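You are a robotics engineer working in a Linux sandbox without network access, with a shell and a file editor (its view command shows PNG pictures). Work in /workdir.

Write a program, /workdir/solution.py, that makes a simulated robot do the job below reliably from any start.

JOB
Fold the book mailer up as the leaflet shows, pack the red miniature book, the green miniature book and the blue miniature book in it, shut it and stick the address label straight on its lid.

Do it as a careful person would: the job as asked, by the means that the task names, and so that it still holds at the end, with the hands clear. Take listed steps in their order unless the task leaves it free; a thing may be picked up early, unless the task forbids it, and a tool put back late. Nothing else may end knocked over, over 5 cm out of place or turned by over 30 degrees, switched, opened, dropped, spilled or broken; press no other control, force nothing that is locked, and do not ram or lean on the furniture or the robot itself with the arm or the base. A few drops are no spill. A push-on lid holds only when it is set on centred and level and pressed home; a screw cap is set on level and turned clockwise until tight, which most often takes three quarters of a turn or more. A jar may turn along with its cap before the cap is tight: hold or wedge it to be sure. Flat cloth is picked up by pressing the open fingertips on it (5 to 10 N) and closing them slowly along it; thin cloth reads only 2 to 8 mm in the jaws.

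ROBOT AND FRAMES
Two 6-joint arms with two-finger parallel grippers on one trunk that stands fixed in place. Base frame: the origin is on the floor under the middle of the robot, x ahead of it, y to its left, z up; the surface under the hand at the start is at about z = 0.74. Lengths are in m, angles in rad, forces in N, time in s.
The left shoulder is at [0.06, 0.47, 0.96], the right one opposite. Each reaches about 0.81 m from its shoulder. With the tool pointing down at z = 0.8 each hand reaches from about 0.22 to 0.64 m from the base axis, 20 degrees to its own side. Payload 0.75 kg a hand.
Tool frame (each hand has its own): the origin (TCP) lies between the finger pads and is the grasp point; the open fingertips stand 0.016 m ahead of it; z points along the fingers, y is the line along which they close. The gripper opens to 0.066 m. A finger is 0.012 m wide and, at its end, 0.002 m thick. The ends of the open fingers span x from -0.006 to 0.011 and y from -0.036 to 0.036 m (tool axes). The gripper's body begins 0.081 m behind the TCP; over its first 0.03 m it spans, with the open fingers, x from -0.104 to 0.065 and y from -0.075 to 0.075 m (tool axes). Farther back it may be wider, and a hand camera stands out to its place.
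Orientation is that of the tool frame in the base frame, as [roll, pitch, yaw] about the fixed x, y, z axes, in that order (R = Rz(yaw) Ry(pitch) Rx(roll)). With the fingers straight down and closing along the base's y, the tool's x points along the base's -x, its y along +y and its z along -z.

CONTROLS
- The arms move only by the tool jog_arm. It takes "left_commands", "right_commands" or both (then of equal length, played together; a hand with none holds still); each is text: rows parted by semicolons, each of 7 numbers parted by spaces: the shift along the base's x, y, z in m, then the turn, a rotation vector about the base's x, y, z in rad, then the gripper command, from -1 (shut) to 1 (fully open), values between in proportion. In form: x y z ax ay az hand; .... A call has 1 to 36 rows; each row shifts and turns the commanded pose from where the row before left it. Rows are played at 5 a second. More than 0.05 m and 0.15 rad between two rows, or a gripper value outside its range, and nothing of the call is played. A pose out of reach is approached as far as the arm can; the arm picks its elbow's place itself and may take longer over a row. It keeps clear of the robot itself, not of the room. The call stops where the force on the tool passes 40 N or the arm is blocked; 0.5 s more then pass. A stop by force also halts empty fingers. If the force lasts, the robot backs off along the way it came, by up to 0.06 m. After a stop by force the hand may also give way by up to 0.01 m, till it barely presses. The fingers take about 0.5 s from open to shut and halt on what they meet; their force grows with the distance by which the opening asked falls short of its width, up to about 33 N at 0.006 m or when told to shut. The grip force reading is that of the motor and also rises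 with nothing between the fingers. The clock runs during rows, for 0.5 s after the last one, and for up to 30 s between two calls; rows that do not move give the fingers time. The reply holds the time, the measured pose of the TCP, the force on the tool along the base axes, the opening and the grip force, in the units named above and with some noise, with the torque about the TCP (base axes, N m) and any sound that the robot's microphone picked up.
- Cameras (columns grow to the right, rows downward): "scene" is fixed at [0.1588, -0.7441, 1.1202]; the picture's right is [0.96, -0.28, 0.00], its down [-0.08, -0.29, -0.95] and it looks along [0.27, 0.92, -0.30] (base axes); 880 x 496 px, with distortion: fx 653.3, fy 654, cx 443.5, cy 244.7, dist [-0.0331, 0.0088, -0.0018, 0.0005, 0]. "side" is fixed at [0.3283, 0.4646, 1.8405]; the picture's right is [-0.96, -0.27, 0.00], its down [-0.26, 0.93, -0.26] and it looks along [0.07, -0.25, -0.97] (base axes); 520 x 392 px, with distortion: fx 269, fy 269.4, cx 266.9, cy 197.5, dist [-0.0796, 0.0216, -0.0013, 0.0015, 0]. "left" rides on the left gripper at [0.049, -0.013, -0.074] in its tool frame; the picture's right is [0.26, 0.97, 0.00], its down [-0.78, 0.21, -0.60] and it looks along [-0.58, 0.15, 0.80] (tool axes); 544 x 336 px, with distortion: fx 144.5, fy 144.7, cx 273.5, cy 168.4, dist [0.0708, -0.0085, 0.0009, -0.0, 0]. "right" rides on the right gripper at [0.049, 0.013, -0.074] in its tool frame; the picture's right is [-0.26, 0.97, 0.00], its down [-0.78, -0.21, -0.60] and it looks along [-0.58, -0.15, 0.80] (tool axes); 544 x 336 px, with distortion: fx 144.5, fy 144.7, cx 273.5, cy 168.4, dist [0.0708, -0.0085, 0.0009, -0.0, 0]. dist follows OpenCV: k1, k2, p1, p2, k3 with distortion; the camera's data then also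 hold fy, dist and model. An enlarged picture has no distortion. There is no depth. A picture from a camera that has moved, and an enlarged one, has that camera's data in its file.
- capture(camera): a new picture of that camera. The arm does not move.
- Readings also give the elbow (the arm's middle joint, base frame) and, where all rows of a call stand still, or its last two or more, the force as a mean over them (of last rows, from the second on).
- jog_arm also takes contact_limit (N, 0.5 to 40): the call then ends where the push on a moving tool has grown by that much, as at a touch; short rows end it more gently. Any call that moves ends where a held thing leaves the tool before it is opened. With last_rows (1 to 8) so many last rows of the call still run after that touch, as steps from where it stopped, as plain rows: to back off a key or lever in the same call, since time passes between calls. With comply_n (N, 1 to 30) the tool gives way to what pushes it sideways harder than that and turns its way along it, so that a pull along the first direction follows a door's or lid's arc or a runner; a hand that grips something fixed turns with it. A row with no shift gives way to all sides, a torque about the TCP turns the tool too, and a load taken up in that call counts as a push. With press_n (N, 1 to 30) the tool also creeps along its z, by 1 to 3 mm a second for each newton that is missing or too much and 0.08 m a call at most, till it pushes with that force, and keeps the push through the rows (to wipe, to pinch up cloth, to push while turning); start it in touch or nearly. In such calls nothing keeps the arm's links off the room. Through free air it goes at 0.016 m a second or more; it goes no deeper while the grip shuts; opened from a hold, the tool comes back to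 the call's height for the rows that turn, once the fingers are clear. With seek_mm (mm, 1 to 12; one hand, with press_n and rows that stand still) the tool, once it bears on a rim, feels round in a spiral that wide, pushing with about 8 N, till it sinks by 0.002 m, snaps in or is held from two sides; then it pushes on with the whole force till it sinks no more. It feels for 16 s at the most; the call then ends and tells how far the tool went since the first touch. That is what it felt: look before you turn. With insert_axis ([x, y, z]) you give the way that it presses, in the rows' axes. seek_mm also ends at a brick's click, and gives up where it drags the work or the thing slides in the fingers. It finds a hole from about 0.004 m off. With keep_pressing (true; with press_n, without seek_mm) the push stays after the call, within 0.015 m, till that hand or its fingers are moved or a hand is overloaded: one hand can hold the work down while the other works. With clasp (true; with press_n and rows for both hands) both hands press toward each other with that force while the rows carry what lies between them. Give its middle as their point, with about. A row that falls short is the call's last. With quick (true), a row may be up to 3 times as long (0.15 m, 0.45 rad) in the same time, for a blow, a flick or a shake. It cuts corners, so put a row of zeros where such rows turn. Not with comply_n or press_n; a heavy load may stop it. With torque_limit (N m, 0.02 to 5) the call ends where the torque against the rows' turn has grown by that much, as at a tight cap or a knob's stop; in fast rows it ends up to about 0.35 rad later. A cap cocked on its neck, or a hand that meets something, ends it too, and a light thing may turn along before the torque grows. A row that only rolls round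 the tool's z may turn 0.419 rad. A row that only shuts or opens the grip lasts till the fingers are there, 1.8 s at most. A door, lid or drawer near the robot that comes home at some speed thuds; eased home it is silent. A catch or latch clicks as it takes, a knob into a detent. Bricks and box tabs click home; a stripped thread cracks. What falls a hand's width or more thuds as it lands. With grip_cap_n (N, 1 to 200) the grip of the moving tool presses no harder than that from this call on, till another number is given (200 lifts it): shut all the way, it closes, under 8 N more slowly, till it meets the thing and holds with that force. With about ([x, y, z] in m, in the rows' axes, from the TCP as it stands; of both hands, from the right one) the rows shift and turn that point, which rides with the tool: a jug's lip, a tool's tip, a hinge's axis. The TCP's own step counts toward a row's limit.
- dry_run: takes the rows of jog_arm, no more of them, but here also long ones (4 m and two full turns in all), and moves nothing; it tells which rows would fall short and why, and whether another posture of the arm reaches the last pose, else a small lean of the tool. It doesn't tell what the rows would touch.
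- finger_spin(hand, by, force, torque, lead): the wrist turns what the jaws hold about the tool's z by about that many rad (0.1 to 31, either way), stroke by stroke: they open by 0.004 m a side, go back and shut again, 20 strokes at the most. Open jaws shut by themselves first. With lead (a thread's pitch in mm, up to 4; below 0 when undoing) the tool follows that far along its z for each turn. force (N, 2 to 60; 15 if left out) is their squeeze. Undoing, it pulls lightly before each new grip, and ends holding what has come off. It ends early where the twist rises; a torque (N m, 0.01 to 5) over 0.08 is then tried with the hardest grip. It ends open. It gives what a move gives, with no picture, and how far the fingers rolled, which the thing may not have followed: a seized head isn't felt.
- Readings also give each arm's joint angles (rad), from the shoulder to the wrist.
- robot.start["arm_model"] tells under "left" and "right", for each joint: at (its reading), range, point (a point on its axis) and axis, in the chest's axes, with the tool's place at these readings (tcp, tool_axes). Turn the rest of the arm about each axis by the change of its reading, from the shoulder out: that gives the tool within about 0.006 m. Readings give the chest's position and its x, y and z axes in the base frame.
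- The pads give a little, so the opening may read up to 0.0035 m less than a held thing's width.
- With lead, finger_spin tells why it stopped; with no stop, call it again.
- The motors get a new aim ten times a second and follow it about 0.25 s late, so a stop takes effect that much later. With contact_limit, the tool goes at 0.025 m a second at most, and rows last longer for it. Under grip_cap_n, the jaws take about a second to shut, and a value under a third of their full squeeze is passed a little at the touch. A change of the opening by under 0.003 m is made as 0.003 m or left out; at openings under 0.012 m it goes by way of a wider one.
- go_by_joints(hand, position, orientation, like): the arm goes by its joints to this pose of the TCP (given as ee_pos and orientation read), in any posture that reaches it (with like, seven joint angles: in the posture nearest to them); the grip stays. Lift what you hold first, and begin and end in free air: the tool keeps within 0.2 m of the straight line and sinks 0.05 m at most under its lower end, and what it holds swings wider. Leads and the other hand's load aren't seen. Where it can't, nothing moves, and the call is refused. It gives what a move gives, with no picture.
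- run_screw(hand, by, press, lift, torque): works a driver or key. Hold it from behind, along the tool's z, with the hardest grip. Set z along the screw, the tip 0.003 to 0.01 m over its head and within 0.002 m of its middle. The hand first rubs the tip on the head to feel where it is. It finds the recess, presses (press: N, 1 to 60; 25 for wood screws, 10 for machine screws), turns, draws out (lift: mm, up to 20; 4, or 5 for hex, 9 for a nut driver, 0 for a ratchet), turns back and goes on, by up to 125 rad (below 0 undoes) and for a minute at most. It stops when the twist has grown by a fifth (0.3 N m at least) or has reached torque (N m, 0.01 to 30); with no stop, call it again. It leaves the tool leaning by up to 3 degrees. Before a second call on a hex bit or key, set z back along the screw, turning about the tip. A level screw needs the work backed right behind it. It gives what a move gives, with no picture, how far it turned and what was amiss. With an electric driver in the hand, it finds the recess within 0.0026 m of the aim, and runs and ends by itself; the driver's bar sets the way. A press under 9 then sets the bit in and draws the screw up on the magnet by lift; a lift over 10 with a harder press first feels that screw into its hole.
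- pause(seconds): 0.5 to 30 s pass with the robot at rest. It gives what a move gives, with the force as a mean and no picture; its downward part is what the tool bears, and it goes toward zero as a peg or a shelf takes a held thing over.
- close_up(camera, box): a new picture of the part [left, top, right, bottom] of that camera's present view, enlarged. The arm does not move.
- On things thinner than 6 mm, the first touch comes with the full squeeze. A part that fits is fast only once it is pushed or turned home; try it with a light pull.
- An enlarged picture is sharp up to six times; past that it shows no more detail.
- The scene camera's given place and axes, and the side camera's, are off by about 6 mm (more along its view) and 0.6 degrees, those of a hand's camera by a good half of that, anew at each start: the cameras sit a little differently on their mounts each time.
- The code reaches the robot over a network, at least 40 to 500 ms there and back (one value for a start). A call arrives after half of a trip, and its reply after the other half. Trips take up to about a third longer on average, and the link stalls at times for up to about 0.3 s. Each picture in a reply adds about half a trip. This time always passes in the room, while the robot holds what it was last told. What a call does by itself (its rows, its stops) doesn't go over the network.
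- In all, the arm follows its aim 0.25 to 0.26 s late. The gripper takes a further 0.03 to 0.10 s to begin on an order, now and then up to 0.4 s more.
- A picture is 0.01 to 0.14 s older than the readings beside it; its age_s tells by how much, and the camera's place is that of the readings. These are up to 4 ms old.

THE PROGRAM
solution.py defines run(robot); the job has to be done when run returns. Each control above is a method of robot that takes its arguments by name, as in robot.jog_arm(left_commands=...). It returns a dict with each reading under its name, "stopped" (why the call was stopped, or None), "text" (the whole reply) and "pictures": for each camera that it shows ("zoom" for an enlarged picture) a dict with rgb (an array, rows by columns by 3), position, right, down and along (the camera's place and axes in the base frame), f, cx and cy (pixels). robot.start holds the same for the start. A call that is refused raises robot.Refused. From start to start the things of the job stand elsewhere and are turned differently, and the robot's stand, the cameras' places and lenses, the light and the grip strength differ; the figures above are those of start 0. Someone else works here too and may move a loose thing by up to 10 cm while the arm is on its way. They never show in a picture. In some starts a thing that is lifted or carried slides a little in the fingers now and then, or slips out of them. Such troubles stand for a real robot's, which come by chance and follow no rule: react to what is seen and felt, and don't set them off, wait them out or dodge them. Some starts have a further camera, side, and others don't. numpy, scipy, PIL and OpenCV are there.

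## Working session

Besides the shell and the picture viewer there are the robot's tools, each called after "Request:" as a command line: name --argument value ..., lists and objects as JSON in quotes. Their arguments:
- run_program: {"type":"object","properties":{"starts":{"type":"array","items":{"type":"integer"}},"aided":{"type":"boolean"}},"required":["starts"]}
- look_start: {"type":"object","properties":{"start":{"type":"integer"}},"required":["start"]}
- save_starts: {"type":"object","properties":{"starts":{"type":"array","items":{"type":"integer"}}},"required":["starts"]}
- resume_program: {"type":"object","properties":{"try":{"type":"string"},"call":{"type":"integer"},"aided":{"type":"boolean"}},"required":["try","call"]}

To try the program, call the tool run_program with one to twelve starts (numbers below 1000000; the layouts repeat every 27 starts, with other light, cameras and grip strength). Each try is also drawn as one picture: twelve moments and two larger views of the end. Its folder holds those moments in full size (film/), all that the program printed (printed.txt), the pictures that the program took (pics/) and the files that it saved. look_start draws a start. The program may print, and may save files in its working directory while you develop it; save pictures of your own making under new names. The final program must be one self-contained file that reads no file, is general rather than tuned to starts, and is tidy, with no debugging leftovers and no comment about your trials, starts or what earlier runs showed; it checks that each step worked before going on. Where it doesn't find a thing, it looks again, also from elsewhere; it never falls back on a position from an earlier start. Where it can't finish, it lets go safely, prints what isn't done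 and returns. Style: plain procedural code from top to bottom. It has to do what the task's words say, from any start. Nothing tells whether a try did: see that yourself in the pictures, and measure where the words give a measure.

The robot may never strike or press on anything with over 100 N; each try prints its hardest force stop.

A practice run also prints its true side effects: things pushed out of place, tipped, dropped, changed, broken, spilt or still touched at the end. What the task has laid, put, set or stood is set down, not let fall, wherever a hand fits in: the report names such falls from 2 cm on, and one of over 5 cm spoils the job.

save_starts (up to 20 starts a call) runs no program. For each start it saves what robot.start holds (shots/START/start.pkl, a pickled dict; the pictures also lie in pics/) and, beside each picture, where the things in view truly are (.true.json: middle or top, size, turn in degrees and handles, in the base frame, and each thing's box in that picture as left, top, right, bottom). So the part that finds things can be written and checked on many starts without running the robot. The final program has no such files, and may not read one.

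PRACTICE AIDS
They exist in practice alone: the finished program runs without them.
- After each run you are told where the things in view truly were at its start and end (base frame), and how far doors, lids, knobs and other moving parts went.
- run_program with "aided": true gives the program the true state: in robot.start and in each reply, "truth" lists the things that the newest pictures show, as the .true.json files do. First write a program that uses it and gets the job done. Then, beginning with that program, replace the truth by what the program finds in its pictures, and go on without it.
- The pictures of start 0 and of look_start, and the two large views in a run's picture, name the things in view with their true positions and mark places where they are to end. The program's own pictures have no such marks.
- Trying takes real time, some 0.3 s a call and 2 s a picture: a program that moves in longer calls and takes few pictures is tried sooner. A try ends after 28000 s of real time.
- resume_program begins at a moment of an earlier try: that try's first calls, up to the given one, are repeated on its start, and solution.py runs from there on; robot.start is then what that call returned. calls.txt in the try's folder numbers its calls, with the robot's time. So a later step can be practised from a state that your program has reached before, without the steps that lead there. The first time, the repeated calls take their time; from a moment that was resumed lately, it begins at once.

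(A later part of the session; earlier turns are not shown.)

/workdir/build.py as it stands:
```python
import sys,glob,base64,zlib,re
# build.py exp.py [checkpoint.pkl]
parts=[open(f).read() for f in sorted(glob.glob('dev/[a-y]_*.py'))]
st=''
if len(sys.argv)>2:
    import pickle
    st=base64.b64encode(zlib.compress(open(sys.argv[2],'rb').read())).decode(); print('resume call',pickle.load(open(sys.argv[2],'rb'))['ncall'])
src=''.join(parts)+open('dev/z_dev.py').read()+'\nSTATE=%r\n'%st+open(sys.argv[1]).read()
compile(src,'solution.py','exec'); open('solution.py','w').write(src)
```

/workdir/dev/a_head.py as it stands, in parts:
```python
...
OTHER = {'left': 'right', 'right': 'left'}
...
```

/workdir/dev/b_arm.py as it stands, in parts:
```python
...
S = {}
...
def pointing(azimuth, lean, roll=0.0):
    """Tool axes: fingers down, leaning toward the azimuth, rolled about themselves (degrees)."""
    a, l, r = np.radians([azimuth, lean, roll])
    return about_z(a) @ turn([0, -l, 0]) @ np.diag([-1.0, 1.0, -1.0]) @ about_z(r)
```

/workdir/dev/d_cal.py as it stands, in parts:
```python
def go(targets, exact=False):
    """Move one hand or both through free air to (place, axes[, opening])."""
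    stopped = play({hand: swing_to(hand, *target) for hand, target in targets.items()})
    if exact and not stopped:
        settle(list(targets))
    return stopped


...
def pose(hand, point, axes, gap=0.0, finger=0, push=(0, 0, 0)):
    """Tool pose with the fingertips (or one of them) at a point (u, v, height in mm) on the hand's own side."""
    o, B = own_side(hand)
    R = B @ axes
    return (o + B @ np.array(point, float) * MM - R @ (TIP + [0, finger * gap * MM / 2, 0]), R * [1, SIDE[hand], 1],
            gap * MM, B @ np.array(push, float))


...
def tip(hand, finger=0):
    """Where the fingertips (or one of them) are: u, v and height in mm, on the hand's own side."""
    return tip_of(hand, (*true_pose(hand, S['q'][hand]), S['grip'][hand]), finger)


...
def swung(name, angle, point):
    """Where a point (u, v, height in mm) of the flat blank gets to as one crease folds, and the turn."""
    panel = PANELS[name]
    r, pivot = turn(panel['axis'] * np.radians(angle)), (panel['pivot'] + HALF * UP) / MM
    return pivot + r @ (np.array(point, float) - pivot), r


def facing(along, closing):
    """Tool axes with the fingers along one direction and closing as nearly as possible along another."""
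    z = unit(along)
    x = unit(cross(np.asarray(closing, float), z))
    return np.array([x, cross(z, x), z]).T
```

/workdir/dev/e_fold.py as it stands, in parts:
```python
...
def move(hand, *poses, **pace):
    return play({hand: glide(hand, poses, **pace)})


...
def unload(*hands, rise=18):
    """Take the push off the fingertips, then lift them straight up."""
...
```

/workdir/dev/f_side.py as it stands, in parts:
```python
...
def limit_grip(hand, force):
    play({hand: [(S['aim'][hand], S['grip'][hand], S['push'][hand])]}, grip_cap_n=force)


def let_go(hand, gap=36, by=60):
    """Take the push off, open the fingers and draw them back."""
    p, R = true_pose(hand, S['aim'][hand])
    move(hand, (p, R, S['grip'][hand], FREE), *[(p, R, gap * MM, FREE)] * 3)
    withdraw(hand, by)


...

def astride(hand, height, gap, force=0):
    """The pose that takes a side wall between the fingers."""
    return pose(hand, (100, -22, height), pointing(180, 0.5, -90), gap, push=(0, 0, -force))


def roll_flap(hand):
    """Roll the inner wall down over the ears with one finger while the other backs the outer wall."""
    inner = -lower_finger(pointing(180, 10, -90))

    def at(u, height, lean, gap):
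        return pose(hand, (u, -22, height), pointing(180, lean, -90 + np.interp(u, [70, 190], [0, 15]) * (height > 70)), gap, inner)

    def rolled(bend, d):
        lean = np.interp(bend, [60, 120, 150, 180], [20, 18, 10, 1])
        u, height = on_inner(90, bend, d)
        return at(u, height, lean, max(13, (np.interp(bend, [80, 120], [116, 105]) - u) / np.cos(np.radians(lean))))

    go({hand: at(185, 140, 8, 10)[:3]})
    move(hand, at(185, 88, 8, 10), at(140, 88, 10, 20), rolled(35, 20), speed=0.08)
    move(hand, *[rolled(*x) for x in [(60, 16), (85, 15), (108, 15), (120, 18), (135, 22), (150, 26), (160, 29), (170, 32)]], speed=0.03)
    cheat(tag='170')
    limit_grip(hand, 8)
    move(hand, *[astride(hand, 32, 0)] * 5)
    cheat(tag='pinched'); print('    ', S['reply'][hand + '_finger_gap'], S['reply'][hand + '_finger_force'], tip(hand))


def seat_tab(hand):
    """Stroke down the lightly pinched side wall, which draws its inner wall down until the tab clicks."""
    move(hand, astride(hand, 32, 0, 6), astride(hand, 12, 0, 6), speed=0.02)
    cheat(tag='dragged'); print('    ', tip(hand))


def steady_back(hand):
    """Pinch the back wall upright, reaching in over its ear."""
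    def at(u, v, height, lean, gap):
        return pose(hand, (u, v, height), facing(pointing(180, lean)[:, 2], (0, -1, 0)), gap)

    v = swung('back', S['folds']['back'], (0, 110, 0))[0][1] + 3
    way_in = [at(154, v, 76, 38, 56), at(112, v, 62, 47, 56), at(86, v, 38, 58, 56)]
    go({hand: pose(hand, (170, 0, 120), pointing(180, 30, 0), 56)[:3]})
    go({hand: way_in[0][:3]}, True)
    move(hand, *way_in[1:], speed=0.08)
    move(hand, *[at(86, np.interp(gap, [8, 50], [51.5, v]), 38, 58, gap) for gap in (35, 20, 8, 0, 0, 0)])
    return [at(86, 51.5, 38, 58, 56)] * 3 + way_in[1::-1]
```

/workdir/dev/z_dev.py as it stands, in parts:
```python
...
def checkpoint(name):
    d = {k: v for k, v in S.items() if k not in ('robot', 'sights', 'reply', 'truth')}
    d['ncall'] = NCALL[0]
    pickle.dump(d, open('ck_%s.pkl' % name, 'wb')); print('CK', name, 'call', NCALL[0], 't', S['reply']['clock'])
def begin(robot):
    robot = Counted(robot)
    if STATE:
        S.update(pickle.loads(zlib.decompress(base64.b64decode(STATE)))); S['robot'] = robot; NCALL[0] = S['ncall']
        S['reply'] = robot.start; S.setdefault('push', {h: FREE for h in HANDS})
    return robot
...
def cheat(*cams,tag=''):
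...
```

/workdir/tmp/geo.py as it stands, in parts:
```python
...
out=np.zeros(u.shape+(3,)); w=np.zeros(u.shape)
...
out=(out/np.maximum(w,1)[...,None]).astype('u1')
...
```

View /workdir/runs/052_start15/film.png

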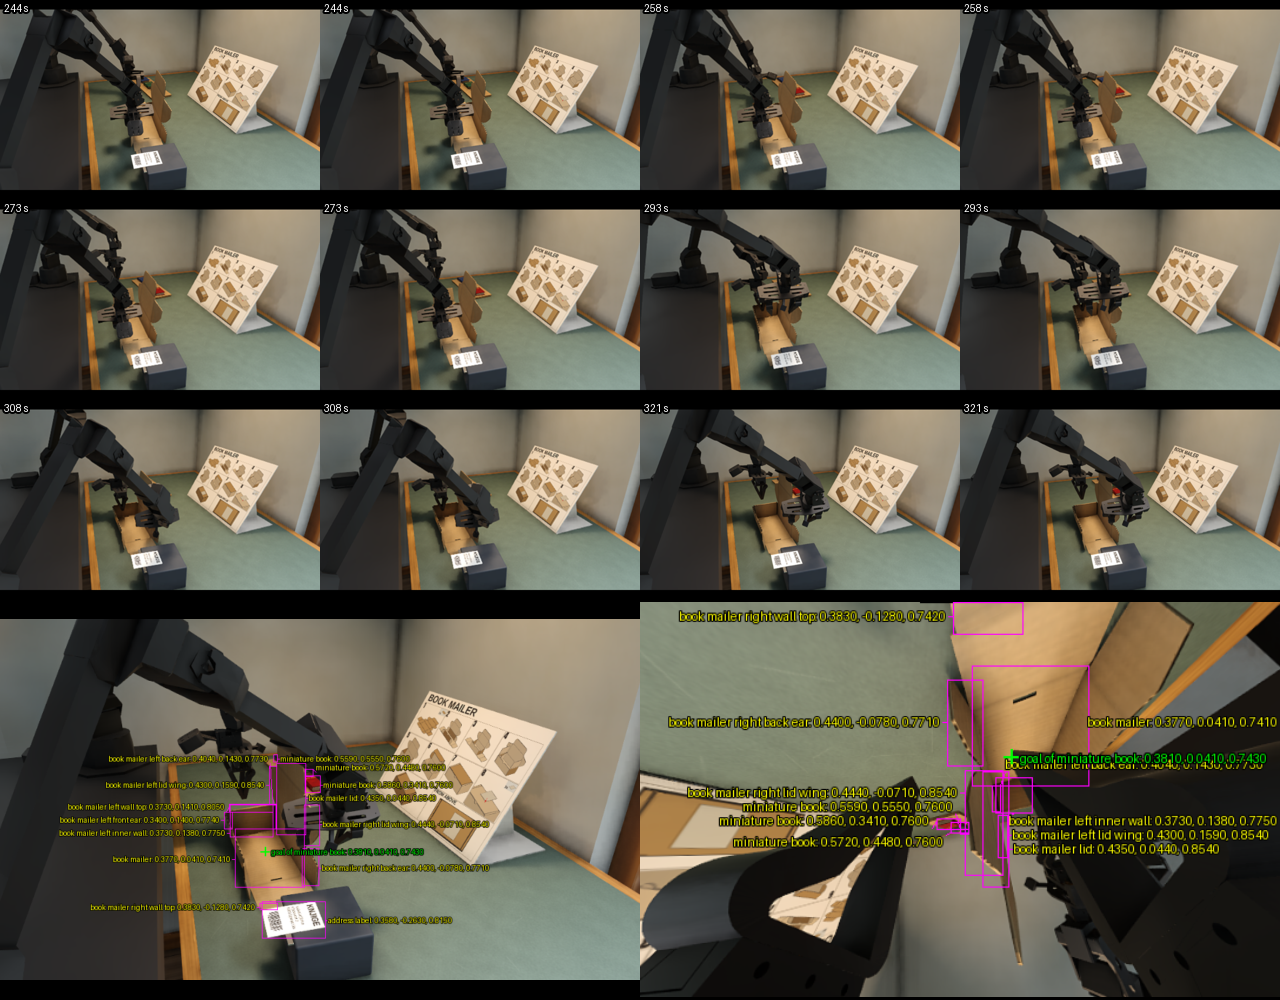

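```bash
cd /workdir
cat > exp/e24.py <<'E'
def run(robot):
    robot=begin(robot)
    h='left'
    def top(height,force=0): return pose(h,(98,-12,height),pointing(180,0.5,-90),1,push=(0,0,-force))
    move(h,top(80),top(80),top(68),speed=.06)
    for f in (8,14,20):
        move(h,top(65,f)); cheat(tag='f%d'%f); print(tip(h),S['reply'][h+'_wrist_force'])
    unload(h,rise=30); cheat(tag='free')
E
python3 build.py exp/e24.py runs/052_start15/ck_left.pkl && python3 mock.py -q
```

```text
resume call 165
time 7.000000000000007
```

Request:
resume_program --try "runs/052_start15" --call 165 --aided true

```text
start 15: the program ran to its end; ended at 330 s after 9 calls; force stops 0; side effects: none; picture: runs/053_start15/film.png
truly, at the start (base frame, m): book mailer middle [0.338, 0.037, 0.741], turned -91.0 degrees; miniature book middle [0.586, 0.341, 0.76], turned 4.0 degrees; book mailer inside top [0.342, 0.036, 0.743], turned -91.0 degrees; miniature book middle [0.572, 0.448, 0.76], turned 7.0 degrees; miniature book middle [0.559, 0.555, 0.76], turned 10.0 degrees; address label middle [0.358, -0.263, 0.815], turned -94.0 degrees; book mailer back wall middle [0.422, 0.036, 0.741], turned to -0.0 degrees (shut 90.0, open 0.0); book mailer right outer wall middle [0.337, -0.098, 0.741], turned to -0.0 degrees (shut 90.0, open 0.0); book mailer front wall middle [0.256, 0.037, 0.741], turned to 0.0 degrees (shut 90.0, open 0.0); book mailer right back ear middle [0.419, -0.087, 0.741], turned to 0.0 degrees (shut 90.0, open 0.0); book mailer right front ear middle [0.256, -0.085, 0.741], turned to -0.0 degrees (shut 90.0, open 0.0); book mailer right wall top middle [0.337, -0.133, 0.741], turned to -0.0 degrees (shut 90.0, open 0.0); book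 mailer lid middle [0.503, 0.035, 0.741], turned to -0.0 degrees (shut 90.0, open 0.0); book mailer right inner wall middle [0.336, -0.167, 0.741], turned to -0.0 degrees (shut 90.0, open 0.0); book mailer right lid wing middle [0.502, -0.08, 0.741], turned to 0.0 degrees (shut 90.0, open 0.0); book mailer left outer wall middle [0.34, 0.172, 0.741], turned to -0.0 degrees (shut 90.0, open 0.0)
truly, at the end (base frame, m): book mailer middle [0.376, 0.042, 0.741], turned -88.0 degrees; miniature book middle [0.586, 0.341, 0.76], turned 4.0 degrees; book mailer inside top [0.38, 0.043, 0.743], turned -88.0 degrees; miniature book middle [0.572, 0.448, 0.76], turned 7.0 degrees; miniature book middle [0.559, 0.555, 0.76], turned 10.0 degrees; address label middle [0.358, -0.263, 0.815], turned -94.0 degrees; book mailer right lid wing middle [0.438, -0.07, 0.854], turned to -9.6 degrees (shut 90.0, open 0.0); book mailer left wall top middle [0.373, 0.143, 0.804], turned to 93.6 degrees (shut 90.0, open 0.0); book mailer left lid wing middle [0.426, 0.159, 0.854], turned to 0.9 degrees (shut 90.0, open 0.0); book mailer left inner wall middle [0.373, 0.139, 0.773], turned to 85.7 degrees (shut 90.0, open 0.0); book mailer left outer wall middle [0.373, 0.146, 0.773], turned to 89.6 degrees (shut 90.0, open 0.0); book mailer left front ear middle [0.343, 0.141, 0.772], turned to 89.4 degrees (shut 90.0, open 0.0); book mailer right back ear middle [0.438, -0.077, 0.771], turned to -13.4 degrees (shut 90.0, open 0.0); book mailer left back ear middle [0.403, 0.144, 0.772], turned to 89.4 degrees (shut 90.0, open 0.0); book mailer lid middle [0.43, 0.044, 0.854], turned to 1.2 degrees (shut 90.0, open 0.0); book mailer right wall top middle [0.382, -0.127, 0.742], turned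 to 0.1 degrees (shut 90.0, open 0.0)
truly, parts that move: book mailer back wall turns from 90 (shut) to 0 (open) degrees: -0 at the start, -0 to 85.8 on the way, 85.8 at the end; book mailer right outer wall turns from 90 (shut) to 0 (open) degrees: -0 at the start, -0 to 0.5 on the way, 0.1 at the end; book mailer front wall turns from 90 (shut) to 0 (open) degrees: 0 at the start, 0 to 90.4 on the way, 88.2 at the end; book mailer right back ear turns from 90 (shut) to 0 (open) degrees: 0 at the start, -13.5 to 0 on the way, -13.4 at the end; book mailer right front ear turns from 90 (shut) to 0 (open) degrees: -0 at the start, -13.3 to -0 on the way, -13.3 at the end; book mailer right wall top turns from 90 (shut) to 0 (open) degrees: -0 at the start, -0 to 0.1 on the way, 0.1 at the end; book mailer lid turns from 90 (shut) to 0 (open) degrees: -0 at the start, -2.1 to 2.2 on the way, 1.2 at the end; book mailer right inner wall turns from 90 (shut) to 0 (open) degrees: -0 at the start, -0 to -0 on the way, -0 at the end
  f8 B=86 F=83 LBE=89 LFE=89 LI=102 LO=90 LT=78 RBE=-13 RFE=-13 RW=-10 | [376.7  41.7 -87.9]
[ 96.1 -12.5  65.4] [1.5, -1.8, 5.0]
   SOUND 169 ['heard: click']
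  f14 B=87 F=86 LBE=89 LFE=89 LI=99 LO=90 LT=81 RBE=-13 RFE=-13 RW=-10 | [376.9  41.9 -87.8]
[ 96.3 -12.4  64.9] [0.3, -1.9, 8.5]
   misfit 3.7500765916117507
  f20 B=89 F=88 LBE=89 LFE=89 LI=86 LO=90 LT=95 RBE=-13 RFE=-13 RW=-10 | [376.5  42.7 -87.7]
[ 96.3 -12.1  63.2] [0.3, 0.2, 14.9]
  free B=88 F=88 LBE=89 LFE=89 LI=86 LO=90 LT=94 RBE=-13 RFE=-13 RW=-10 | [376.4  42.5 -88.1]
```

```bash
cd /workdir
python3 - <<'E'
s=open('dev/f_side.py').read()
i=s.index("    cheat(tag='170')")
s=s[:i]+'''    cheat(tag='170')


def seat_tab(hand):
    """Stroke down the lightly pinched side wall to draw its tab into the slot, then press the wall home from above."""
    limit_grip(hand, 9)
    move(hand, *[astride(hand, 34, 0)] * 5)
    cheat(tag='pinched'); print('    ', S['reply'][hand + '_finger_gap'], S['reply'][hand + '_finger_force'], tip(hand))
    move(hand, astride(hand, 34, 0, 6), astride(hand, 12, 0, 6), speed=0.02)
    cheat(tag='dragged'); print('    ', tip(hand))
    limit_grip(hand, 200)
    move(hand, *[astride(hand, 18, 26)] * 3, astride(hand, 78, 26), speed=0.1)
    cheat(tag='off')
    move(hand, *[astride(hand, 78, 1, u=98.5)] * 2, astride(hand, 68, 1, u=98.5), astride(hand, 65, 1, 20, 98.5), speed=0.06)
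    cheat(tag='pressed')
    unload(hand, rise=40)
'''
s=s.replace('''def astride(hand, height, gap, force=0):''','''def astride(hand, height, gap, force=0, u=100):''').replace("pose(hand, (100, -22, height), pointing(180, 0.5, -90)","pose(hand, (u, -22, height), pointing(180, 0.5, -90)")
open('dev/f_side.py','w').write(s)
E
cat > exp/e24.py <<'E'
def run(robot):
    robot=begin(robot)
    roll_flap('left'); seat_tab('left'); let_go('right'); cheat(tag='free'); checkpoint('left')
E
python3 build.py exp/e24.py runs/052_start15/ck_raised.pkl && python3 mock.py -q; cat mock.py geo.py | head -220
```

```text
resume call 141
5 seat_tab:915 7 card left -12 left inner
6 limit_grip:831 1 card left -12 left inner
time 27.400000000000006
# python3 mock.py : runs solution.py kinematically; reports reach, wrist conditioning, clearances for each play()
import sys,traceback
G={'__name__':'sol'}; exec(compile(open('solution.py').read(),'solution.py','exec'),G); exec(open('geo.py').read(),G); globals().update(G)
FR=[]; V='-v' in sys.argv
def line():
    f=[x for x in traceback.extract_stack() if x.filename=='solution.py' and x.name not in('go','mv','<lambda>','move','settle')]
    return '%s:%d'%(f[-1].name,f[-1].lineno)
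def fplay(tracks,**o):
    n=max(len(r) for r in tracks.values()); w={}
    def low(k,v): w[k]=min(w.get(k,(9,'')),v)
    for k in range(n):
        for h,rows in tracks.items():
            q,gap,push=rows[min(k,len(rows)-1)]
            low('jump '+h,(-np.abs(q-S['aim'][h]).max(),'')); low('wrist '+h,(abs(q[4]),''))
            S['aim'][h]=q; S['q'][h]=q.copy(); S['grip'][h]=gap; S['push'][h]=push; S['command'][h]=S['read'][h]=chain(h,q)[:2]; S['reply'][h+'_finger_gap']=gap
            if k%2==0 or k==n-1:
                a,b=room_clear(h,q,gap); low('stand '+h,a); low('table '+h,b)
        if k==n-1 and S.get('folds'):
            for h in HANDS:
                for name,v in panel_clear(h,S['q'][h],S['grip'][h],S['folds']).items(): low('card '+h,(v[1],name))
        if k%2==0 or k==n-1: low('hands',min(hands_clear(S['q'],S['grip']),hands_clear({h:S['q'][h]+levers(h,S['q'][h])@S['push'][h]/STIFFNESS for h in HANDS},S['grip'])))
    lim={'jump':-0.3,'wrist':0.25,'stand':0.025,'table':0.008,'hands':0.02,'card':0.004}
    bad=['%s %d %s'%(k,v[0]*(57.3 if k[0] in 'jw' else 1000),v[1]) for k,v in w.items() if v[0]<lim[k.split()[0]]]
    S['reply']['clock']+=n*0.2+0.8
    if bad or V: print(len(FR),line(),n,'; '.join(bad),*([h[0]+str(np.degrees(S['q'][h]).round().astype(int).tolist()) for h in tracks] if V else []))
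    FR.append((line(),dict(S['q']),dict(S['grip']),dict(S.get('folds',{})),S['box'].copy()))
def fjump(h,q): S['aim'][h]=q; S['q'][h]=q.copy(); S['command'][h]=S['read'][h]=chain(h,q)[:2]
class Any(dict):
    def __missing__(s,k): return np.zeros(3) if 'force' in k and 'wrist' in k or 'moment' in k else 50.0
class Rb:
    start=Any(); Refused=Exception
    def __getattr__(s,n): return lambda **k: Any(text='',stopped=None)
G.update(play=fplay,jump=fjump,settle=lambda *a,**k:None,look=lambda *a,**k:None,zoom_at=lambda *a,**k:None,angles=lambda *a,**k:Any(),checkpoint=lambda *a:None,MOCK=True)
if '-q' in sys.argv: G['print']=lambda *a,**k:None
try: G['run'](Rb())
except Exception: traceback.print_exc(limit=-3)
print('time',S['reply']['clock']-50)
pick=[int(a) for a in sys.argv[1:] if a.lstrip('-').isdigit()]
if pick:
    ims=[]
    for i in pick:
        S['box']=FR[i][4]; ims.append(draw(*FR[i][1:4]))
    cv2.imwrite('tmp/a.png',np.vstack(ims))
# hand geometry + clearances (dev only); needs lib.py exec'd
import itertools
def hand_boxes(hand,gap):
    g=gap/MM/2; cy=13*SIDE[hand]
    b={'rail':(-20,20,-77,77,-98,-73),'plate':(-33,33,-77,77,-98,-92),'cam':(44,65,cy-12,cy+12,-90,-68),'camarm':(20,60,cy-6,cy+6,-100,-85),
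       'mount':(-112,-35,-25,25,-135,-96),'body':(-35,33,-40,40,-165,-98),'wrist':(-25,25,-32,32,-225,-165)}
    for s in (-1,1):
        for k,(z0,z1) in enumerate(((8,17),(0,8),(-10,0),(-20,-10),(-32,-20),(-45,-32),(-73,-45))):
            d=16-z0; y0,y1=g+0.087*(16-z1),g+min(26,1.5+0.466*d)
            b['f%d%d'%(s,k)]=(max(-27,-1.3-0.42*d),min(28,8.7+0.32*d),*sorted((s*y0,s*y1)),z0,z1)
    return list(b),np.array(list(b.values())).reshape(-1,3,2)*MM
def finger_points(gap):
    g=gap/MM/2; P=[]
    for s in (-1,1):
        for z in np.r_[17,np.arange(14,-73,-3.)]:
            d=17-z
            for x in np.linspace(max(-27,-1.3-0.42*d),min(28,8.7+0.32*d),3):
                P+=[(x,s*(g+0.087*d),z),(x,s*(g+min(26,1.5+0.466*d)),z)]
    return np.array(P)*MM
_G=np.array([c for c in itertools.product((0,.25,.5,.75,1),repeat=3) if sum(x in(0,1) for x in c)>=2])
def hand_points(hand,gap):
    names,B=hand_boxes(hand,gap); k=[i for i,n in enumerate(names) if n[0]!='f']
    P=(B[k,None,:,0]+_G[None]*(B[k,None,:,1]-B[k,None,:,0])).reshape(-1,3); F=finger_points(gap)
    return np.r_[P,F],np.array([names[i] for i in k for _ in _G]+['finger']*len(F))
def sdf(P,B):
    d=np.maximum(B[None,:,:,0]-P[:,None],P[:,None]-B[None,:,:,1])
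    return np.linalg.norm(np.maximum(d,0),axis=2)+np.minimum(d.max(2),0)
def world_points(hand,q,gap):
    p,R=true_pose(hand,q); P,n=hand_points(hand,gap); return p+P@R.T,n
def arm_line(hand,q):
    pts=chain(hand,q)[2]; return pts[2]+np.linspace(0,1,12)[:,None]*(pts[4]-pts[2])
def hands_clear(q,gap):
    best=(9,'')
    for a,b in (HANDS,HANDS[::-1]):
        P,n=world_points(a,q[a],gap[a]); p,R=true_pose(b,q[b]); names,B=hand_boxes(b,gap[b])
        d=sdf((P-p)@R,B); i,j=np.unravel_index(d.argmin(),d.shape); best=min(best,(d[i,j],'%s %s-%s'%(a[0],n[i],names[j])))
        d=sdf((arm_line(a,q[a])-p)@R,B)-0.03; best=min(best,(d.min(),a[0]+' forearm'))
    return best
OBST={'feeder':(.395,-.266,-94,.12,.135,.076),'board':(.572,.448,7,.12,.32,.028)}
STAND=np.array([[[-.5,.17],[-.7,.7],[0,.83]]])
def room_clear(hand,q,gap):
    P,n=world_points(hand,q,gap); d=sdf(P,STAND)[:,0]; body=n!='finger'
    low=((P[body,2]-TABLE).min(),n[body][P[body,2].argmin()])
    for name,(x,y,yaw,a,b,h) in OBST.items():
        e=sdf((P-[x,y,TABLE])@about_z(np.radians(yaw)),np.array([[[-a/2,a/2],[-b/2,b/2],[0,h]]]))[:,0]; low=min(low,(e.min(),n[e.argmin()]+'-'+name))
    return (d.min(),n[d.argmin()]),low
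def _grid(O):
    x,y=np.meshgrid(np.arange(O[:,0].min(),O[:,0].max(),.007),np.arange(O[:,1].min(),O[:,1].max(),.007)); P=np.c_[x.ravel(),y.ravel()]
    P=P[[cv2.pointPolygonTest((O/MM).astype('f4'),tuple(p/MM),False)>0 for p in P]]
    E=[a+(b-a)*f for a,b in zip(O,np.roll(O,-1,0)) for f in np.arange(0,1,.005/np.linalg.norm(b-a))]
    P=np.r_[P,E]; return np.c_[P,0*P[:,0]]
GRID={k:_grid(p['outline']) for k,p in PANELS.items()}
def panel_clear(hand,q,gap,folds,only=None):
    """per panel: (distance of fingers, distance of body)"""
    p,Q=true_pose(hand,q); names,Bx=hand_boxes(hand,gap); fin=np.array([n[0]=='f' for n in names]); o,B=box_frame(); out={}
    for name,(R,t) in panel_frames(folds).items():
        if only is not None and name not in only: continue
        d=sdf(((GRID[name]@R.T+t)@B.T+o-p)@Q,Bx).min(0)-HALF; out[name]=(d[fin].min(),d[~fin].min())
    return out
def raised(f): return [k for k,(R,t) in panel_frames(f).items() if R[2,2]<0.999 or abs(t[2])>1e-4]
def draw(q,gap,folds,views=((-60,25),(-90,0),(0,0),(-90,89)),size=300,scale=700,centre=(0,0,.07)):
    o,B=box_frame(); faces=[]
    for name,(R,t) in panel_frames(folds).items():
        O=PANELS[name]['outline']; faces.append((np.c_[O,0*O[:,0]]@R.T+t,(110,170,215),0))
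    for h in q:
        p,R=true_pose(h,q[h]); names,Bx=hand_boxes(h,gap[h]); col=(200,120,60) if h=='left' else (80,80,200)
        for b in Bx:
            for ax in range(3):
                for s in (0,1):
                    i,j=[k for k in range(3) if k!=ax]; C=np.zeros((4,3)); C[:,ax]=b[ax,s]; C[:,i]=b[i,[0,1,1,0]]; C[:,j]=b[j,[0,0,1,1]]
                    faces.append(((p+C@R.T-o)@B,col,1))
    ims=[]
    for az,el in views:
        a,e=np.radians([az,el]); w=np.array([np.cos(a)*np.cos(e),np.sin(a)*np.cos(e),np.sin(e)]); r=np.array([-np.sin(a),np.cos(a),0]); u=np.cross(w,r)
        im=np.full((size,size,3),255,'u1')
        for F,col,k in sorted(faces,key=lambda f:(f[0]@w).mean()):
            X=np.round((np.c_[(F-centre)@r,-(F-centre)@u]*scale+size/2)*8).astype('i4'); ov=im.copy(); cv2.fillPoly(ov,[X],col,cv2.LINE_AA,3); im=cv2.addWeighted(ov,.55,im,.45,0); cv2.polylines(im,[X],True,(40,40,40),1,cv2.LINE_AA,3)
        ims.append(im)
    return np.hstack(ims)
def reach(hand,t):
    p,R=t[:2]; d=np.linalg.norm(p-0.2*R[:,2]-S['model'][hand]['point'][1])
    try: q=np.degrees(posture(hand,p,R)).round().astype(int).tolist()
    except Trouble: q=None
    return '%.3f %s'%(d,q)
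def search(hand,gen,score,n=400,top=6,seed=0):
    rng=np.random.default_rng(seed); out=[]
    def ev(x):
        t=gen(*x)
        try: q=posture(hand,*t[:2])
        except Trouble: return None
        if np.linalg.norm(t[0]-0.2*t[1][:,2]-S['model'][hand]['point'][1])>0.585 or q[4]<0.3 or abs(q[5])>2.8: return None
        a,b=room_clear(hand,q,t[2]); return min(score(q,t[2]),a[0]-0.012,b[0]+0.01),q
    lo,hi=np.array(gen.range,float).T
    for i in range(n):
        x=rng.uniform(lo,hi) if i<n*.6 or not out else np.clip(sorted(out,key=lambda o:-o[0])[rng.integers(min(5,len(out)))][1]+rng.normal(size=len(lo))*(hi-lo)*.07,lo,hi)
        r=ev(x.round())
        if r: out.append((r[0],x.round(),r[1]))
    for s,x,q in sorted(out,key=lambda o:-o[0])[:top]: print('%.0f'%(s*1000),x.astype(int).tolist(),np.degrees(q).round().astype(int).tolist())
def clear_of(hand,q,gap,foldsets,skip=()):
    return min(min(v) for f in foldsets for k,v in panel_clear(hand,q,gap,f,raised(f)).items() if k not in skip)
def versus(hand,q,gap,others):
    return min(hands_clear({hand:q,OTHER[hand]:posture(OTHER[hand],*t[:2])},{hand:gap,OTHER[hand]:t[2]})[0] for t in others)
def parts_clear(hand,q,gap,folds,finger=0,touch=()):
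    """least clearance (m, what) to the card; the working finger (0: both) may touch the named panels"""
    p,Q=true_pose(hand,q); names,Bx=hand_boxes(hand,gap); o,B=box_frame(); best=(9,'')
    work=np.array([n[0]=='f' and (finger==0 or (n[1]=='-')==(finger*SIDE[hand]<0)) for n in names]); fin=np.array([n[0]=='f' for n in names]); up=raised(folds)
    for name,(R,t) in panel_frames(folds).items():
        d=sdf(((GRID[name]@R.T+t)@B.T+o-p)@Q,Bx).min(0)-HALF
        if name in touch: d[work]=9
        if name not in up: d[fin]=9
        best=min(best,(d.min(),names[d.argmin()]+'/'+name))
    return best
def own(hand,f):
    sw=(lambda k:k) if hand=='right' else (lambda k:k.replace('right','X').replace('left','right').replace('X','left'))
    return {sw(k):v for k,v in f.items()} if isinstance(f,dict) else [sw(k) for k in f]
def rate(hand,steps,other=None):
    """steps: (pose, folds, finger, touch) in own-side names; other: pose(s) of the other hand"""
    worst=(9,''); q=None; oq=[(posture(OTHER[hand],*t[:2]),t[2]) for t in other or []]
    for k,(t,f,fin,touch) in enumerate(steps):
        try: q=posture(hand,*t[:2])
        except Trouble: return (-1,'reach %d'%k),None
        a,b=room_clear(hand,q,t[2]); c=parts_clear(hand,q,t[2],own(hand,f),fin,own(hand,touch))
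        L=[(a[0]-0.015,'stand '+a[1]),(b[0],'low '+b[1]),c,(0.6-np.linalg.norm(t[0]-0.2*t[1][:,2]-S['model'][hand]['point'][1]),'far'),((q[4]-0.25)*0.15,'wrist'),((2.95-abs(q[5]))*0.1,'twist'),((1.75-abs(q[3]))*0.1,'roll')]
        for qq,g in oq: d=hands_clear({hand:q,OTHER[hand]:qq},{hand:t[2],OTHER[hand]:g}); L.append((d[0]-0.015,d[1]))
        m=min(L); worst=min(worst,(m[0],'%s @%d'%(m[1],k)))
    return worst,q
def best(hands,gen,ranges,n=250,top=3,seed=0,other=None):
    rng=np.random.default_rng(seed); lo,hi=np.array(ranges,float).T; out=[]
    for i in range(n):
        x=rng.uniform(lo,hi) if i<n*.35 else np.clip(out[rng.integers(min(4,len(out)))][1]+rng.normal(size=len(lo))*(hi-lo)*(.12 if i<n*.7 else .05),lo,hi)
        x=x.round(); w=(9,'')
        for h in hands:
            r,q=rate(h,gen(h,*x),other(OTHER[h]) if other else None); w=min(w,(r[0],h[0]+' '+r[1]))
            if out and len(out)>4 and w[0]<out[4][0][0]: break
        out.append((w,x)); out.sort(key=lambda o:-o[0][0])
    for w,x in out[:top]: print('%.0f'%(w[0]*1000),w[1],x.astype(int).tolist())
    return out[0][1]
```

Request:
resume_program --try "runs/052_start15" --call 141 --aided true

```text
start 15: the program ran to its end; ended at 300 s after 19 calls; force stops 0; side effects: none; picture: runs/054_start15/film.png
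truly, at the start (base frame, m): book mailer middle [0.338, 0.037, 0.741], turned -91.0 degrees; miniature book middle [0.586, 0.341, 0.76], turned 4.0 degrees; book mailer inside top [0.342, 0.036, 0.743], turned -91.0 degrees; miniature book middle [0.572, 0.448, 0.76], turned 7.0 degrees; miniature book middle [0.559, 0.555, 0.76], turned 10.0 degrees; address label middle [0.358, -0.263, 0.815], turned -94.0 degrees; book mailer back wall middle [0.422, 0.036, 0.741], turned to -0.0 degrees (shut 90.0, open 0.0); book mailer right outer wall middle [0.337, -0.098, 0.741], turned to -0.0 degrees (shut 90.0, open 0.0); book mailer front wall middle [0.256, 0.037, 0.741], turned to 0.0 degrees (shut 90.0, open 0.0); book mailer right back ear middle [0.419, -0.087, 0.741], turned to 0.0 degrees (shut 90.0, open 0.0); book mailer right front ear middle [0.256, -0.085, 0.741], turned to -0.0 degrees (shut 90.0, open 0.0); book mailer right wall top middle [0.337, -0.133, 0.741], turned to -0.0 degrees (shut 90.0, open 0.0); book mailer lid middle [0.503, 0.035, 0.741], turned to -0.0 degrees (shut 90.0, open 0.0); book mailer right inner wall middle [0.336, -0.167, 0.741], turned to -0.0 degrees (shut 90.0, open 0.0); book mailer right lid wing middle [0.502, -0.08, 0.741], turned to 0.0 degrees (shut 90.0, open 0.0); book mailer left outer wall middle [0.34, 0.172, 0.741], turned to -0.0 degrees (shut 90.0, open 0.0)
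truly, at the end (base frame, m): book mailer middle [0.371, 0.045, 0.741], turned -91.0 degrees; miniature book middle [0.586, 0.341, 0.76], turned 4.0 degrees; book mailer inside top [0.375, 0.045, 0.743], turned -91.0 degrees; miniature book middle [0.572, 0.448, 0.76], turned 7.0 degrees; miniature book middle [0.559, 0.555, 0.76], turned 10.0 degrees; address label middle [0.358, -0.263, 0.815], turned -94.0 degrees; book mailer left inner wall middle [0.372, 0.161, 0.811], turned to 62.8 degrees (shut 90.0, open 0.0); book mailer left wall top middle [0.372, 0.189, 0.793], turned to 39.9 degrees (shut 90.0, open 0.0); book mailer left front ear middle [0.339, 0.145, 0.774], turned to 89.5 degrees (shut 90.0, open 0.0); book mailer left lid wing middle [0.442, 0.159, 0.853], turned to 0.9 degrees (shut 90.0, open 0.0); book mailer right front ear middle [0.309, -0.076, 0.771], turned to -13.3 degrees (shut 90.0, open 0.0); book mailer left back ear middle [0.406, 0.142, 0.775], turned to 96.4 degrees (shut 90.0, open 0.0); book mailer left outer wall middle [0.372, 0.169, 0.766], turned to 50.1 degrees (shut 90.0, open 0.0); book mailer right lid wing middle [0.447, -0.07, 0.852], turned to -17.5 degrees (shut 90.0, open 0.0); book mailer front wall middle [0.316, 0.046, 0.773], turned to 83.2 degrees (shut 90.0, open 0.0); book mailer lid middle [0.441, 0.044, 0.853], turned to -0.2 degrees (shut 90.0, open 0.0)
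truly, parts that move: book mailer back wall turns from 90 (shut) to 0 (open) degrees: -0 at the start, -0 to 83.1 on the way, 79.9 at the end; book mailer right outer wall turns from 90 (shut) to 0 (open) degrees: -0 at the start, -0 to 0.6 on the way, 0.5 at the end; book mailer front wall turns from 90 (shut) to 0 (open) degrees: 0 at the start, 0 to 90.4 on the way, 83.2 at the end; book mailer right back ear turns from 90 (shut) to 0 (open) degrees: 0 at the start, -13.5 to 0 on the way, -13.5 at the end; book mailer right front ear turns from 90 (shut) to 0 (open) degrees: -0 at the start, -13.3 to -0 on the way, -13.3 at the end; book mailer right wall top turns from 90 (shut) to 0 (open) degrees: -0 at the start, -0 to 0.1 on the way, 0.1 at the end; book mailer lid turns from 90 (shut) to 0 (open) degrees: -0 at the start, -0.2 to -0 on the way, -0.2 at the end; book mailer right inner wall turns from 90 (shut) to 0 (open) degrees: -0 at the start, -0 to -0 on the way, -0 at the end
  170 B=81 F=90 LBE=92 LFE=93 LI=96 LO=90 LT=74 L=-2 RBE=-14 RFE=-13 RW=-17 | [371.6  43.6 -90.8]
   misfit 3.0988793495333455
  pinched B=80 F=90 LBE=90 LFE=91 LI=101 LO=90 LT=72 L=3 RBE=-14 RFE=-13 RW=-17 | [371.5  43.5 -90.6]
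     0.0124 7.9 [ 99.2 -16.1  38.1]
  dragged B=81 F=90 LBE=90 LFE=90 LI=106 LO=90 LT=70 RBE=-14 RFE=-13 RW=-17 | [371.2  43.7 -90.5]
     [ 99.  -16.3  20.3]
  off B=80 F=89 LBE=89 LFE=90 LI=64 LO=57 LT=40 L=3 RBE=-14 RFE=-13 RW=-17 | [370.4  44.4 -90.5]
  pressed B=81 F=89 LBE=93 LFE=90 LI=73 LO=49 LT=46 RBE=-14 RFE=-13 RW=-17 | [370.5  44.8 -90.2]
  free B=80 F=83 LBE=96 LFE=90 LI=63 LO=50 LT=40 RBE=-14 RFE=-13 RW=-18 | [370.7  45.  -90.6]
CK left call 160 t 299.6
```

```bash
cd /workdir && python3 - <<'E'
s=open('dev/f_side.py').read()
s=s.replace('''    limit_grip(hand, 9)
    move(hand, *[astride(hand, 34, 0)] * 5)
''','''    move(hand, *[astride(hand, 34, 0)] * 5)
    cheat(tag='full'); print('    ', S['reply'][hand + '_finger_gap'], S['reply'][hand + '_finger_force'], tip(hand))
    limit_grip(hand, 7)
    move(hand, *[astride(hand, 34, 0)] * 2)
''')
open('dev/f_side.py','w').write(s)
E
python3 build.py exp/e24.py runs/052_start15/ck_raised.pkl && python3 mock.py -q
```

```text
resume call 141
6 seat_tab:917 7 card left -12 left inner
7 limit_grip:831 1 card left -12 left inner
time 28.60000000000001
```

Request:
resume_program --try "runs/052_start15" --call 141 --aided true

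```text
start 15: the program ran to its end; ended at 303 s after 21 calls; force stops 0; side effects: none; picture: runs/055_start15/film.png
truly, at the start (base frame, m): book mailer middle [0.338, 0.037, 0.741], turned -91.0 degrees; miniature book middle [0.586, 0.341, 0.76], turned 4.0 degrees; book mailer inside top [0.342, 0.036, 0.743], turned -91.0 degrees; miniature book middle [0.572, 0.448, 0.76], turned 7.0 degrees; miniature book middle [0.559, 0.555, 0.76], turned 10.0 degrees; address label middle [0.358, -0.263, 0.815], turned -94.0 degrees; book mailer back wall middle [0.422, 0.036, 0.741], turned to -0.0 degrees (shut 90.0, open 0.0); book mailer right outer wall middle [0.337, -0.098, 0.741], turned to -0.0 degrees (shut 90.0, open 0.0); book mailer front wall middle [0.256, 0.037, 0.741], turned to 0.0 degrees (shut 90.0, open 0.0); book mailer right back ear middle [0.419, -0.087, 0.741], turned to 0.0 degrees (shut 90.0, open 0.0); book mailer right front ear middle [0.256, -0.085, 0.741], turned to -0.0 degrees (shut 90.0, open 0.0); book mailer right wall top middle [0.337, -0.133, 0.741], turned to -0.0 degrees (shut 90.0, open 0.0); book mailer lid middle [0.503, 0.035, 0.741], turned to -0.0 degrees (shut 90.0, open 0.0); book mailer right inner wall middle [0.336, -0.167, 0.741], turned to -0.0 degrees (shut 90.0, open 0.0); book mailer right lid wing middle [0.502, -0.08, 0.741], turned to 0.0 degrees (shut 90.0, open 0.0); book mailer left outer wall middle [0.34, 0.172, 0.741], turned to -0.0 degrees (shut 90.0, open 0.0)
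truly, at the end (base frame, m): book mailer middle [0.373, 0.047, 0.741], turned -91.0 degrees; miniature book middle [0.586, 0.341, 0.76], turned 4.0 degrees; book mailer inside top [0.377, 0.047, 0.743], turned -91.0 degrees; miniature book middle [0.572, 0.448, 0.76], turned 7.0 degrees; miniature book middle [0.559, 0.555, 0.76], turned 10.0 degrees; address label middle [0.358, -0.263, 0.815], turned -94.0 degrees; book mailer left inner wall middle [0.375, 0.17, 0.808], turned to 64.8 degrees (shut 90.0, open 0.0); book mailer left front ear middle [0.342, 0.147, 0.774], turned to 89.5 degrees (shut 90.0, open 0.0); book mailer left lid wing middle [0.444, 0.16, 0.853], turned to 0.9 degrees (shut 90.0, open 0.0); book mailer right front ear middle [0.31, -0.074, 0.771], turned to -13.3 degrees (shut 90.0, open 0.0); book mailer left wall top middle [0.376, 0.196, 0.788], turned to 39.9 degrees (shut 90.0, open 0.0); book mailer left back ear middle [0.409, 0.142, 0.775], turned to 100.2 degrees (shut 90.0, open 0.0); book mailer left outer wall middle [0.375, 0.173, 0.763], turned to 43.6 degrees (shut 90.0, open 0.0); book mailer right lid wing middle [0.447, -0.069, 0.852], turned to -17.5 degrees (shut 90.0, open 0.0); book mailer lid middle [0.442, 0.045, 0.853], turned to -0.2 degrees (shut 90.0, open 0.0); book mailer front wall middle [0.318, 0.048, 0.773], turned to 83.2 degrees (shut 90.0, open 0.0)
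truly, parts that move: book mailer back wall turns from 90 (shut) to 0 (open) degrees: -0 at the start, -0 to 79.9 on the way, 79.9 at the end; book mailer right outer wall turns from 90 (shut) to 0 (open) degrees: -0 at the start, -0 to 0.7 on the way, 0.7 at the end; book mailer front wall turns from 90 (shut) to 0 (open) degrees: 0 at the start, 0 to 89.9 on the way, 83.2 at the end; book mailer right back ear turns from 90 (shut) to 0 (open) degrees: 0 at the start, -13.5 to 0 on the way, -13.5 at the end; book mailer right front ear turns from 90 (shut) to 0 (open) degrees: -0 at the start, -13.3 to -0 on the way, -13.3 at the end; book mailer right wall top turns from 90 (shut) to 0 (open) degrees: -0 at the start, -0 to 0.1 on the way, 0.1 at the end; book mailer lid turns from 90 (shut) to 0 (open) degrees: -0 at the start, -0.2 to -0 on the way, -0.2 at the end; book mailer right inner wall turns from 90 (shut) to 0 (open) degrees: -0 at the start, -0 to -0 on the way, -0 at the end
  170 B=81 F=90 LBE=93 LFE=94 LI=97 LO=90 LT=73 RBE=-14 RFE=-13 RW=-17 | [371.7  43.6 -90.8]
  full B=80 F=90 LBE=90 LFE=90 LI=111 LO=90 LT=69 RBE=-14 RFE=-13 RW=-17 | [371.6  43.4 -90.7]
     0.0084 23.3 [100.6 -16.2  37.6]
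  pinched B=81 F=90 LBE=90 LFE=90 LI=112 LO=90 LT=68 RBE=-14 RFE=-13 RW=-17 | [372.1  43.4 -90.9]
     0.0088 7.7 [100.4 -16.7  37.6]
  dragged B=81 F=90 LBE=90 LFE=90 LI=108 LO=90 LT=72 RBE=-14 RFE=-13 RW=-17 | [371.8  43.1 -90.7]
     [100.5 -16.2  18.9]
  off B=80 F=89 LBE=89 LFE=90 LI=65 LO=51 LT=40 L=2 RBE=-14 RFE=-13 RW=-17 | [371.6  43.7 -90.7]
  pressed B=81 F=89 LBE=96 LFE=90 LI=77 LO=41 LT=46 RBE=-14 RFE=-13 RW=-17 | [371.1  43.9 -90.5]
  free B=81 F=83 LBE=100 LFE=90 LI=65 LO=44 LT=40 RBE=-14 RFE=-13 RW=-18 | [372.8  46.6 -91.1]
CK left call 162 t 302.1
```

```bash
cd /workdir
python3 - <<'E'
s=open('dev/f_side.py').read()
i=s.index("def seat_tab")
s=s[:i]+'''def steady_back(hand):
    """Pinch the back wall upright, reaching in over its ear; returns the way out."""
    def at(u, v, height, lean, gap):
        return pose(hand, (u, v, height), facing(pointing(180, lean)[:, 2], (0, -1, 0)), gap)

    v = swung('back', S['folds']['back'], (0, 100, 0))[0][1]
    way_in = [at(154, v + 5, 76, 38, 56), at(112, v + 3, 62, 47, 56), at(86, v, 40, 58, 56)]
    go({hand: pose(hand, (170, 0, 120), pointing(180, 30, 0), 56)[:3]})
    go({hand: way_in[0][:3]}, True)
    move(hand, *way_in[1:], speed=0.08)
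    cheat(tag='in'); print('    ', tip(hand))
    move(hand, *[at(86, np.interp(gap, [20, 50], [48, v]), 40, 58, gap) for gap in (35, 20, 8, 0, 0, 0)])
    cheat(tag='back'); print('    ', tip(hand))
    return [at(86, 51.5, 40, 58, 56)] * 3 + way_in[1::-1]


def seat_tab(hand, first):
    """Stroke down the lightly pinched side wall to draw its tab into the slot, then press the wall home from above."""
    holder = OTHER[hand]
    move(hand, *[astride(hand, 34, 0)] * 5)
    cheat(tag='full'); print('    ', S['reply'][hand + '_finger_gap'], S['reply'][hand + '_finger_force'], tip(hand))
    if first:
        let_go(holder)
        cheat(tag='let go')
    limit_grip(hand, 8)
    if first:
        way_out = steady_back(holder)
    move(hand, astride(hand, 34, 0, 6), astride(hand, 12, 0, 6), speed=0.02)
    cheat(tag='dragged'); print('    ', tip(hand))
    limit_grip(hand, 200)
    move(hand, *[astride(hand, 18, 26)] * 3, astride(hand, 78, 26), speed=0.1)
    cheat(tag='off')
    move(hand, *[astride(hand, 78, 1, u=98.5)] * 2, astride(hand, 68, 1, u=98.5), astride(hand, 65, 1, 20, 98.5), speed=0.06)
    cheat(tag='pressed')
    unload(hand, rise=40)
    if first:
        move(holder, *way_out, speed=0.08)
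    else:
        let_go(holder)
'''
open('dev/f_side.py','w').write(s)
E
cat > exp/e24.py <<'E'
def run(robot):
    robot=begin(robot)
    roll_flap('left'); seat_tab('left',True); cheat(tag='free'); checkpoint('left')
E
python3 build.py exp/e24.py runs/052_start15/ck_raised.pkl && python3 mock.py -q
```

```text
resume call 141
11 seat_tab:937 7 card left -12 left inner
12 limit_grip:831 1 card left -12 left inner
time 42.2
```

Request:
resume_program --try "runs/052_start15" --call 141 --aided true

```text
start 15: the program ran to its end; ended at 321 s after 30 calls; force stops 0; side effects: none; picture: runs/056_start15/film.png
truly, at the start (base frame, m): book mailer middle [0.338, 0.037, 0.741], turned -91.0 degrees; miniature book middle [0.586, 0.341, 0.76], turned 4.0 degrees; book mailer inside top [0.342, 0.036, 0.743], turned -91.0 degrees; miniature book middle [0.572, 0.448, 0.76], turned 7.0 degrees; miniature book middle [0.559, 0.555, 0.76], turned 10.0 degrees; address label middle [0.358, -0.263, 0.815], turned -94.0 degrees; book mailer back wall middle [0.422, 0.036, 0.741], turned to -0.0 degrees (shut 90.0, open 0.0); book mailer right outer wall middle [0.337, -0.098, 0.741], turned to -0.0 degrees (shut 90.0, open 0.0); book mailer front wall middle [0.256, 0.037, 0.741], turned to 0.0 degrees (shut 90.0, open 0.0); book mailer right back ear middle [0.419, -0.087, 0.741], turned to 0.0 degrees (shut 90.0, open 0.0); book mailer right front ear middle [0.256, -0.085, 0.741], turned to -0.0 degrees (shut 90.0, open 0.0); book mailer right wall top middle [0.337, -0.133, 0.741], turned to -0.0 degrees (shut 90.0, open 0.0); book mailer lid middle [0.503, 0.035, 0.741], turned to -0.0 degrees (shut 90.0, open 0.0); book mailer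 right inner wall middle [0.336, -0.167, 0.741], turned to -0.0 degrees (shut 90.0, open 0.0); book mailer right lid wing middle [0.502, -0.08, 0.741], turned to 0.0 degrees (shut 90.0, open 0.0); book mailer left outer wall middle [0.34, 0.172, 0.741], turned to -0.0 degrees (shut 90.0, open 0.0)
truly, at the end (base frame, m): book mailer middle [0.376, 0.041, 0.741], turned -91.0 degrees; miniature book middle [0.586, 0.341, 0.76], turned 4.0 degrees; book mailer inside top [0.38, 0.041, 0.743], turned -91.0 degrees; miniature book middle [0.572, 0.448, 0.76], turned 7.0 degrees; miniature book middle [0.559, 0.555, 0.76], turned 10.0 degrees; address label middle [0.358, -0.263, 0.815], turned -94.0 degrees; book mailer right lid wing middle [0.432, -0.074, 0.854], turned to -14.4 degrees (shut 90.0, open 0.0); book mailer left wall top middle [0.377, 0.141, 0.805], turned to 90.3 degrees (shut 90.0, open 0.0); book mailer left lid wing middle [0.428, 0.155, 0.854], turned to 0.9 degrees (shut 90.0, open 0.0); book mailer right back ear middle [0.431, -0.082, 0.772], turned to -11.5 degrees (shut 90.0, open 0.0); book mailer left front ear middle [0.347, 0.141, 0.772], turned to 89.7 degrees (shut 90.0, open 0.0); book mailer left inner wall middle [0.377, 0.137, 0.774], turned to 89.1 degrees (shut 90.0, open 0.0); book mailer left outer wall middle [0.377, 0.144, 0.773], turned to 89.6 degrees (shut 90.0, open 0.0); book mailer left back ear middle [0.406, 0.141, 0.772], turned to 89.6 degrees (shut 90.0, open 0.0); book mailer lid middle [0.427, 0.04, 0.854], turned to 1.2 degrees (shut 90.0, open 0.0); book mailer right wall top middle [0.374, -0.129, 0.742], turned to 0.1 degrees (shut 90.0, open 0.0)
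truly, parts that move: book mailer back wall turns from 90 (shut) to 0 (open) degrees: -0 at the start, -0 to 89.4 on the way, 89.4 at the end; book mailer right outer wall turns from 90 (shut) to 0 (open) degrees: -0 at the start, -0 to 0.5 on the way, 0.4 at the end; book mailer front wall turns from 90 (shut) to 0 (open) degrees: 0 at the start, 0 to 90 on the way, 87.6 at the end; book mailer right back ear turns from 90 (shut) to 0 (open) degrees: 0 at the start, -13.5 to 0 on the way, -11.5 at the end; book mailer right front ear turns from 90 (shut) to 0 (open) degrees: -0 at the start, -13.3 to -0 on the way, -13.3 at the end; book mailer right wall top turns from 90 (shut) to 0 (open) degrees: -0 at the start, -0 to 0.1 on the way, 0.1 at the end; book mailer lid turns from 90 (shut) to 0 (open) degrees: -0 at the start, -0 to 1.8 on the way, 1.2 at the end; book mailer right inner wall turns from 90 (shut) to 0 (open) degrees: -0 at the start, -0 to -0 on the way, -0 at the end
  170 B=81 F=90 LBE=93 LFE=94 LI=95 LO=90 LT=74 RBE=-14 RFE=-13 RW=-17 | [371.7  43.3 -90.8]
  full B=80 F=90 LBE=90 LFE=90 LI=111 LO=90 LT=69 RBE=-14 RFE=-13 RW=-17 | [371.7  43.2 -90.8]
     0.0085 16.9 [100.8 -16.3  37.5]
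  let go B=81 F=90 LBE=90 LFE=90 LI=111 LO=90 LT=69 L=2 RBE=-14 RFE=-13 RW=-18 | [369.5  40.2 -90.9]
  in B=81 F=90 LBE=90 LFE=90 LI=111 LO=90 LT=69 RBE=-14 RFE=-13 RW=-21 | [370.   39.1 -91. ]
     [79.1 72.3 59.9]
  back B=88 F=89 LBE=90 LFE=90 LI=112 LO=90 LT=68 L=3 RBE=-12 RFE=-13 RW=-7 | [373.3  39.7 -89.4]
     [82.6 52.  56.1]
  dragged B=89 F=88 LBE=90 LFE=90 LI=104 LO=90 LT=76 L=3 RBE=-12 RFE=-13 RW=-7 | [373.4  39.5 -89.3]
     [100.7 -16.2  20. ]
  off B=89 F=85 LBE=90 LFE=90 LI=104 LO=90 LT=75 L=3 RBE=-12 RFE=-13 RW=-8 | [374.8  40.5 -89.9]
   SOUND 167 ['heard: click']
  pressed B=89 F=85 LBE=90 LFE=90 LI=90 LO=90 LT=89 L=2 RBE=-12 RFE=-13 RW=-8 | [374.9  40.9 -90.4]
  free B=89 F=88 LBE=90 LFE=90 LI=89 LO=90 LT=90 RBE=-12 RFE=-13 RW=-14 | [375.9  40.7 -90.6]
CK left call 171 t 320.2
```

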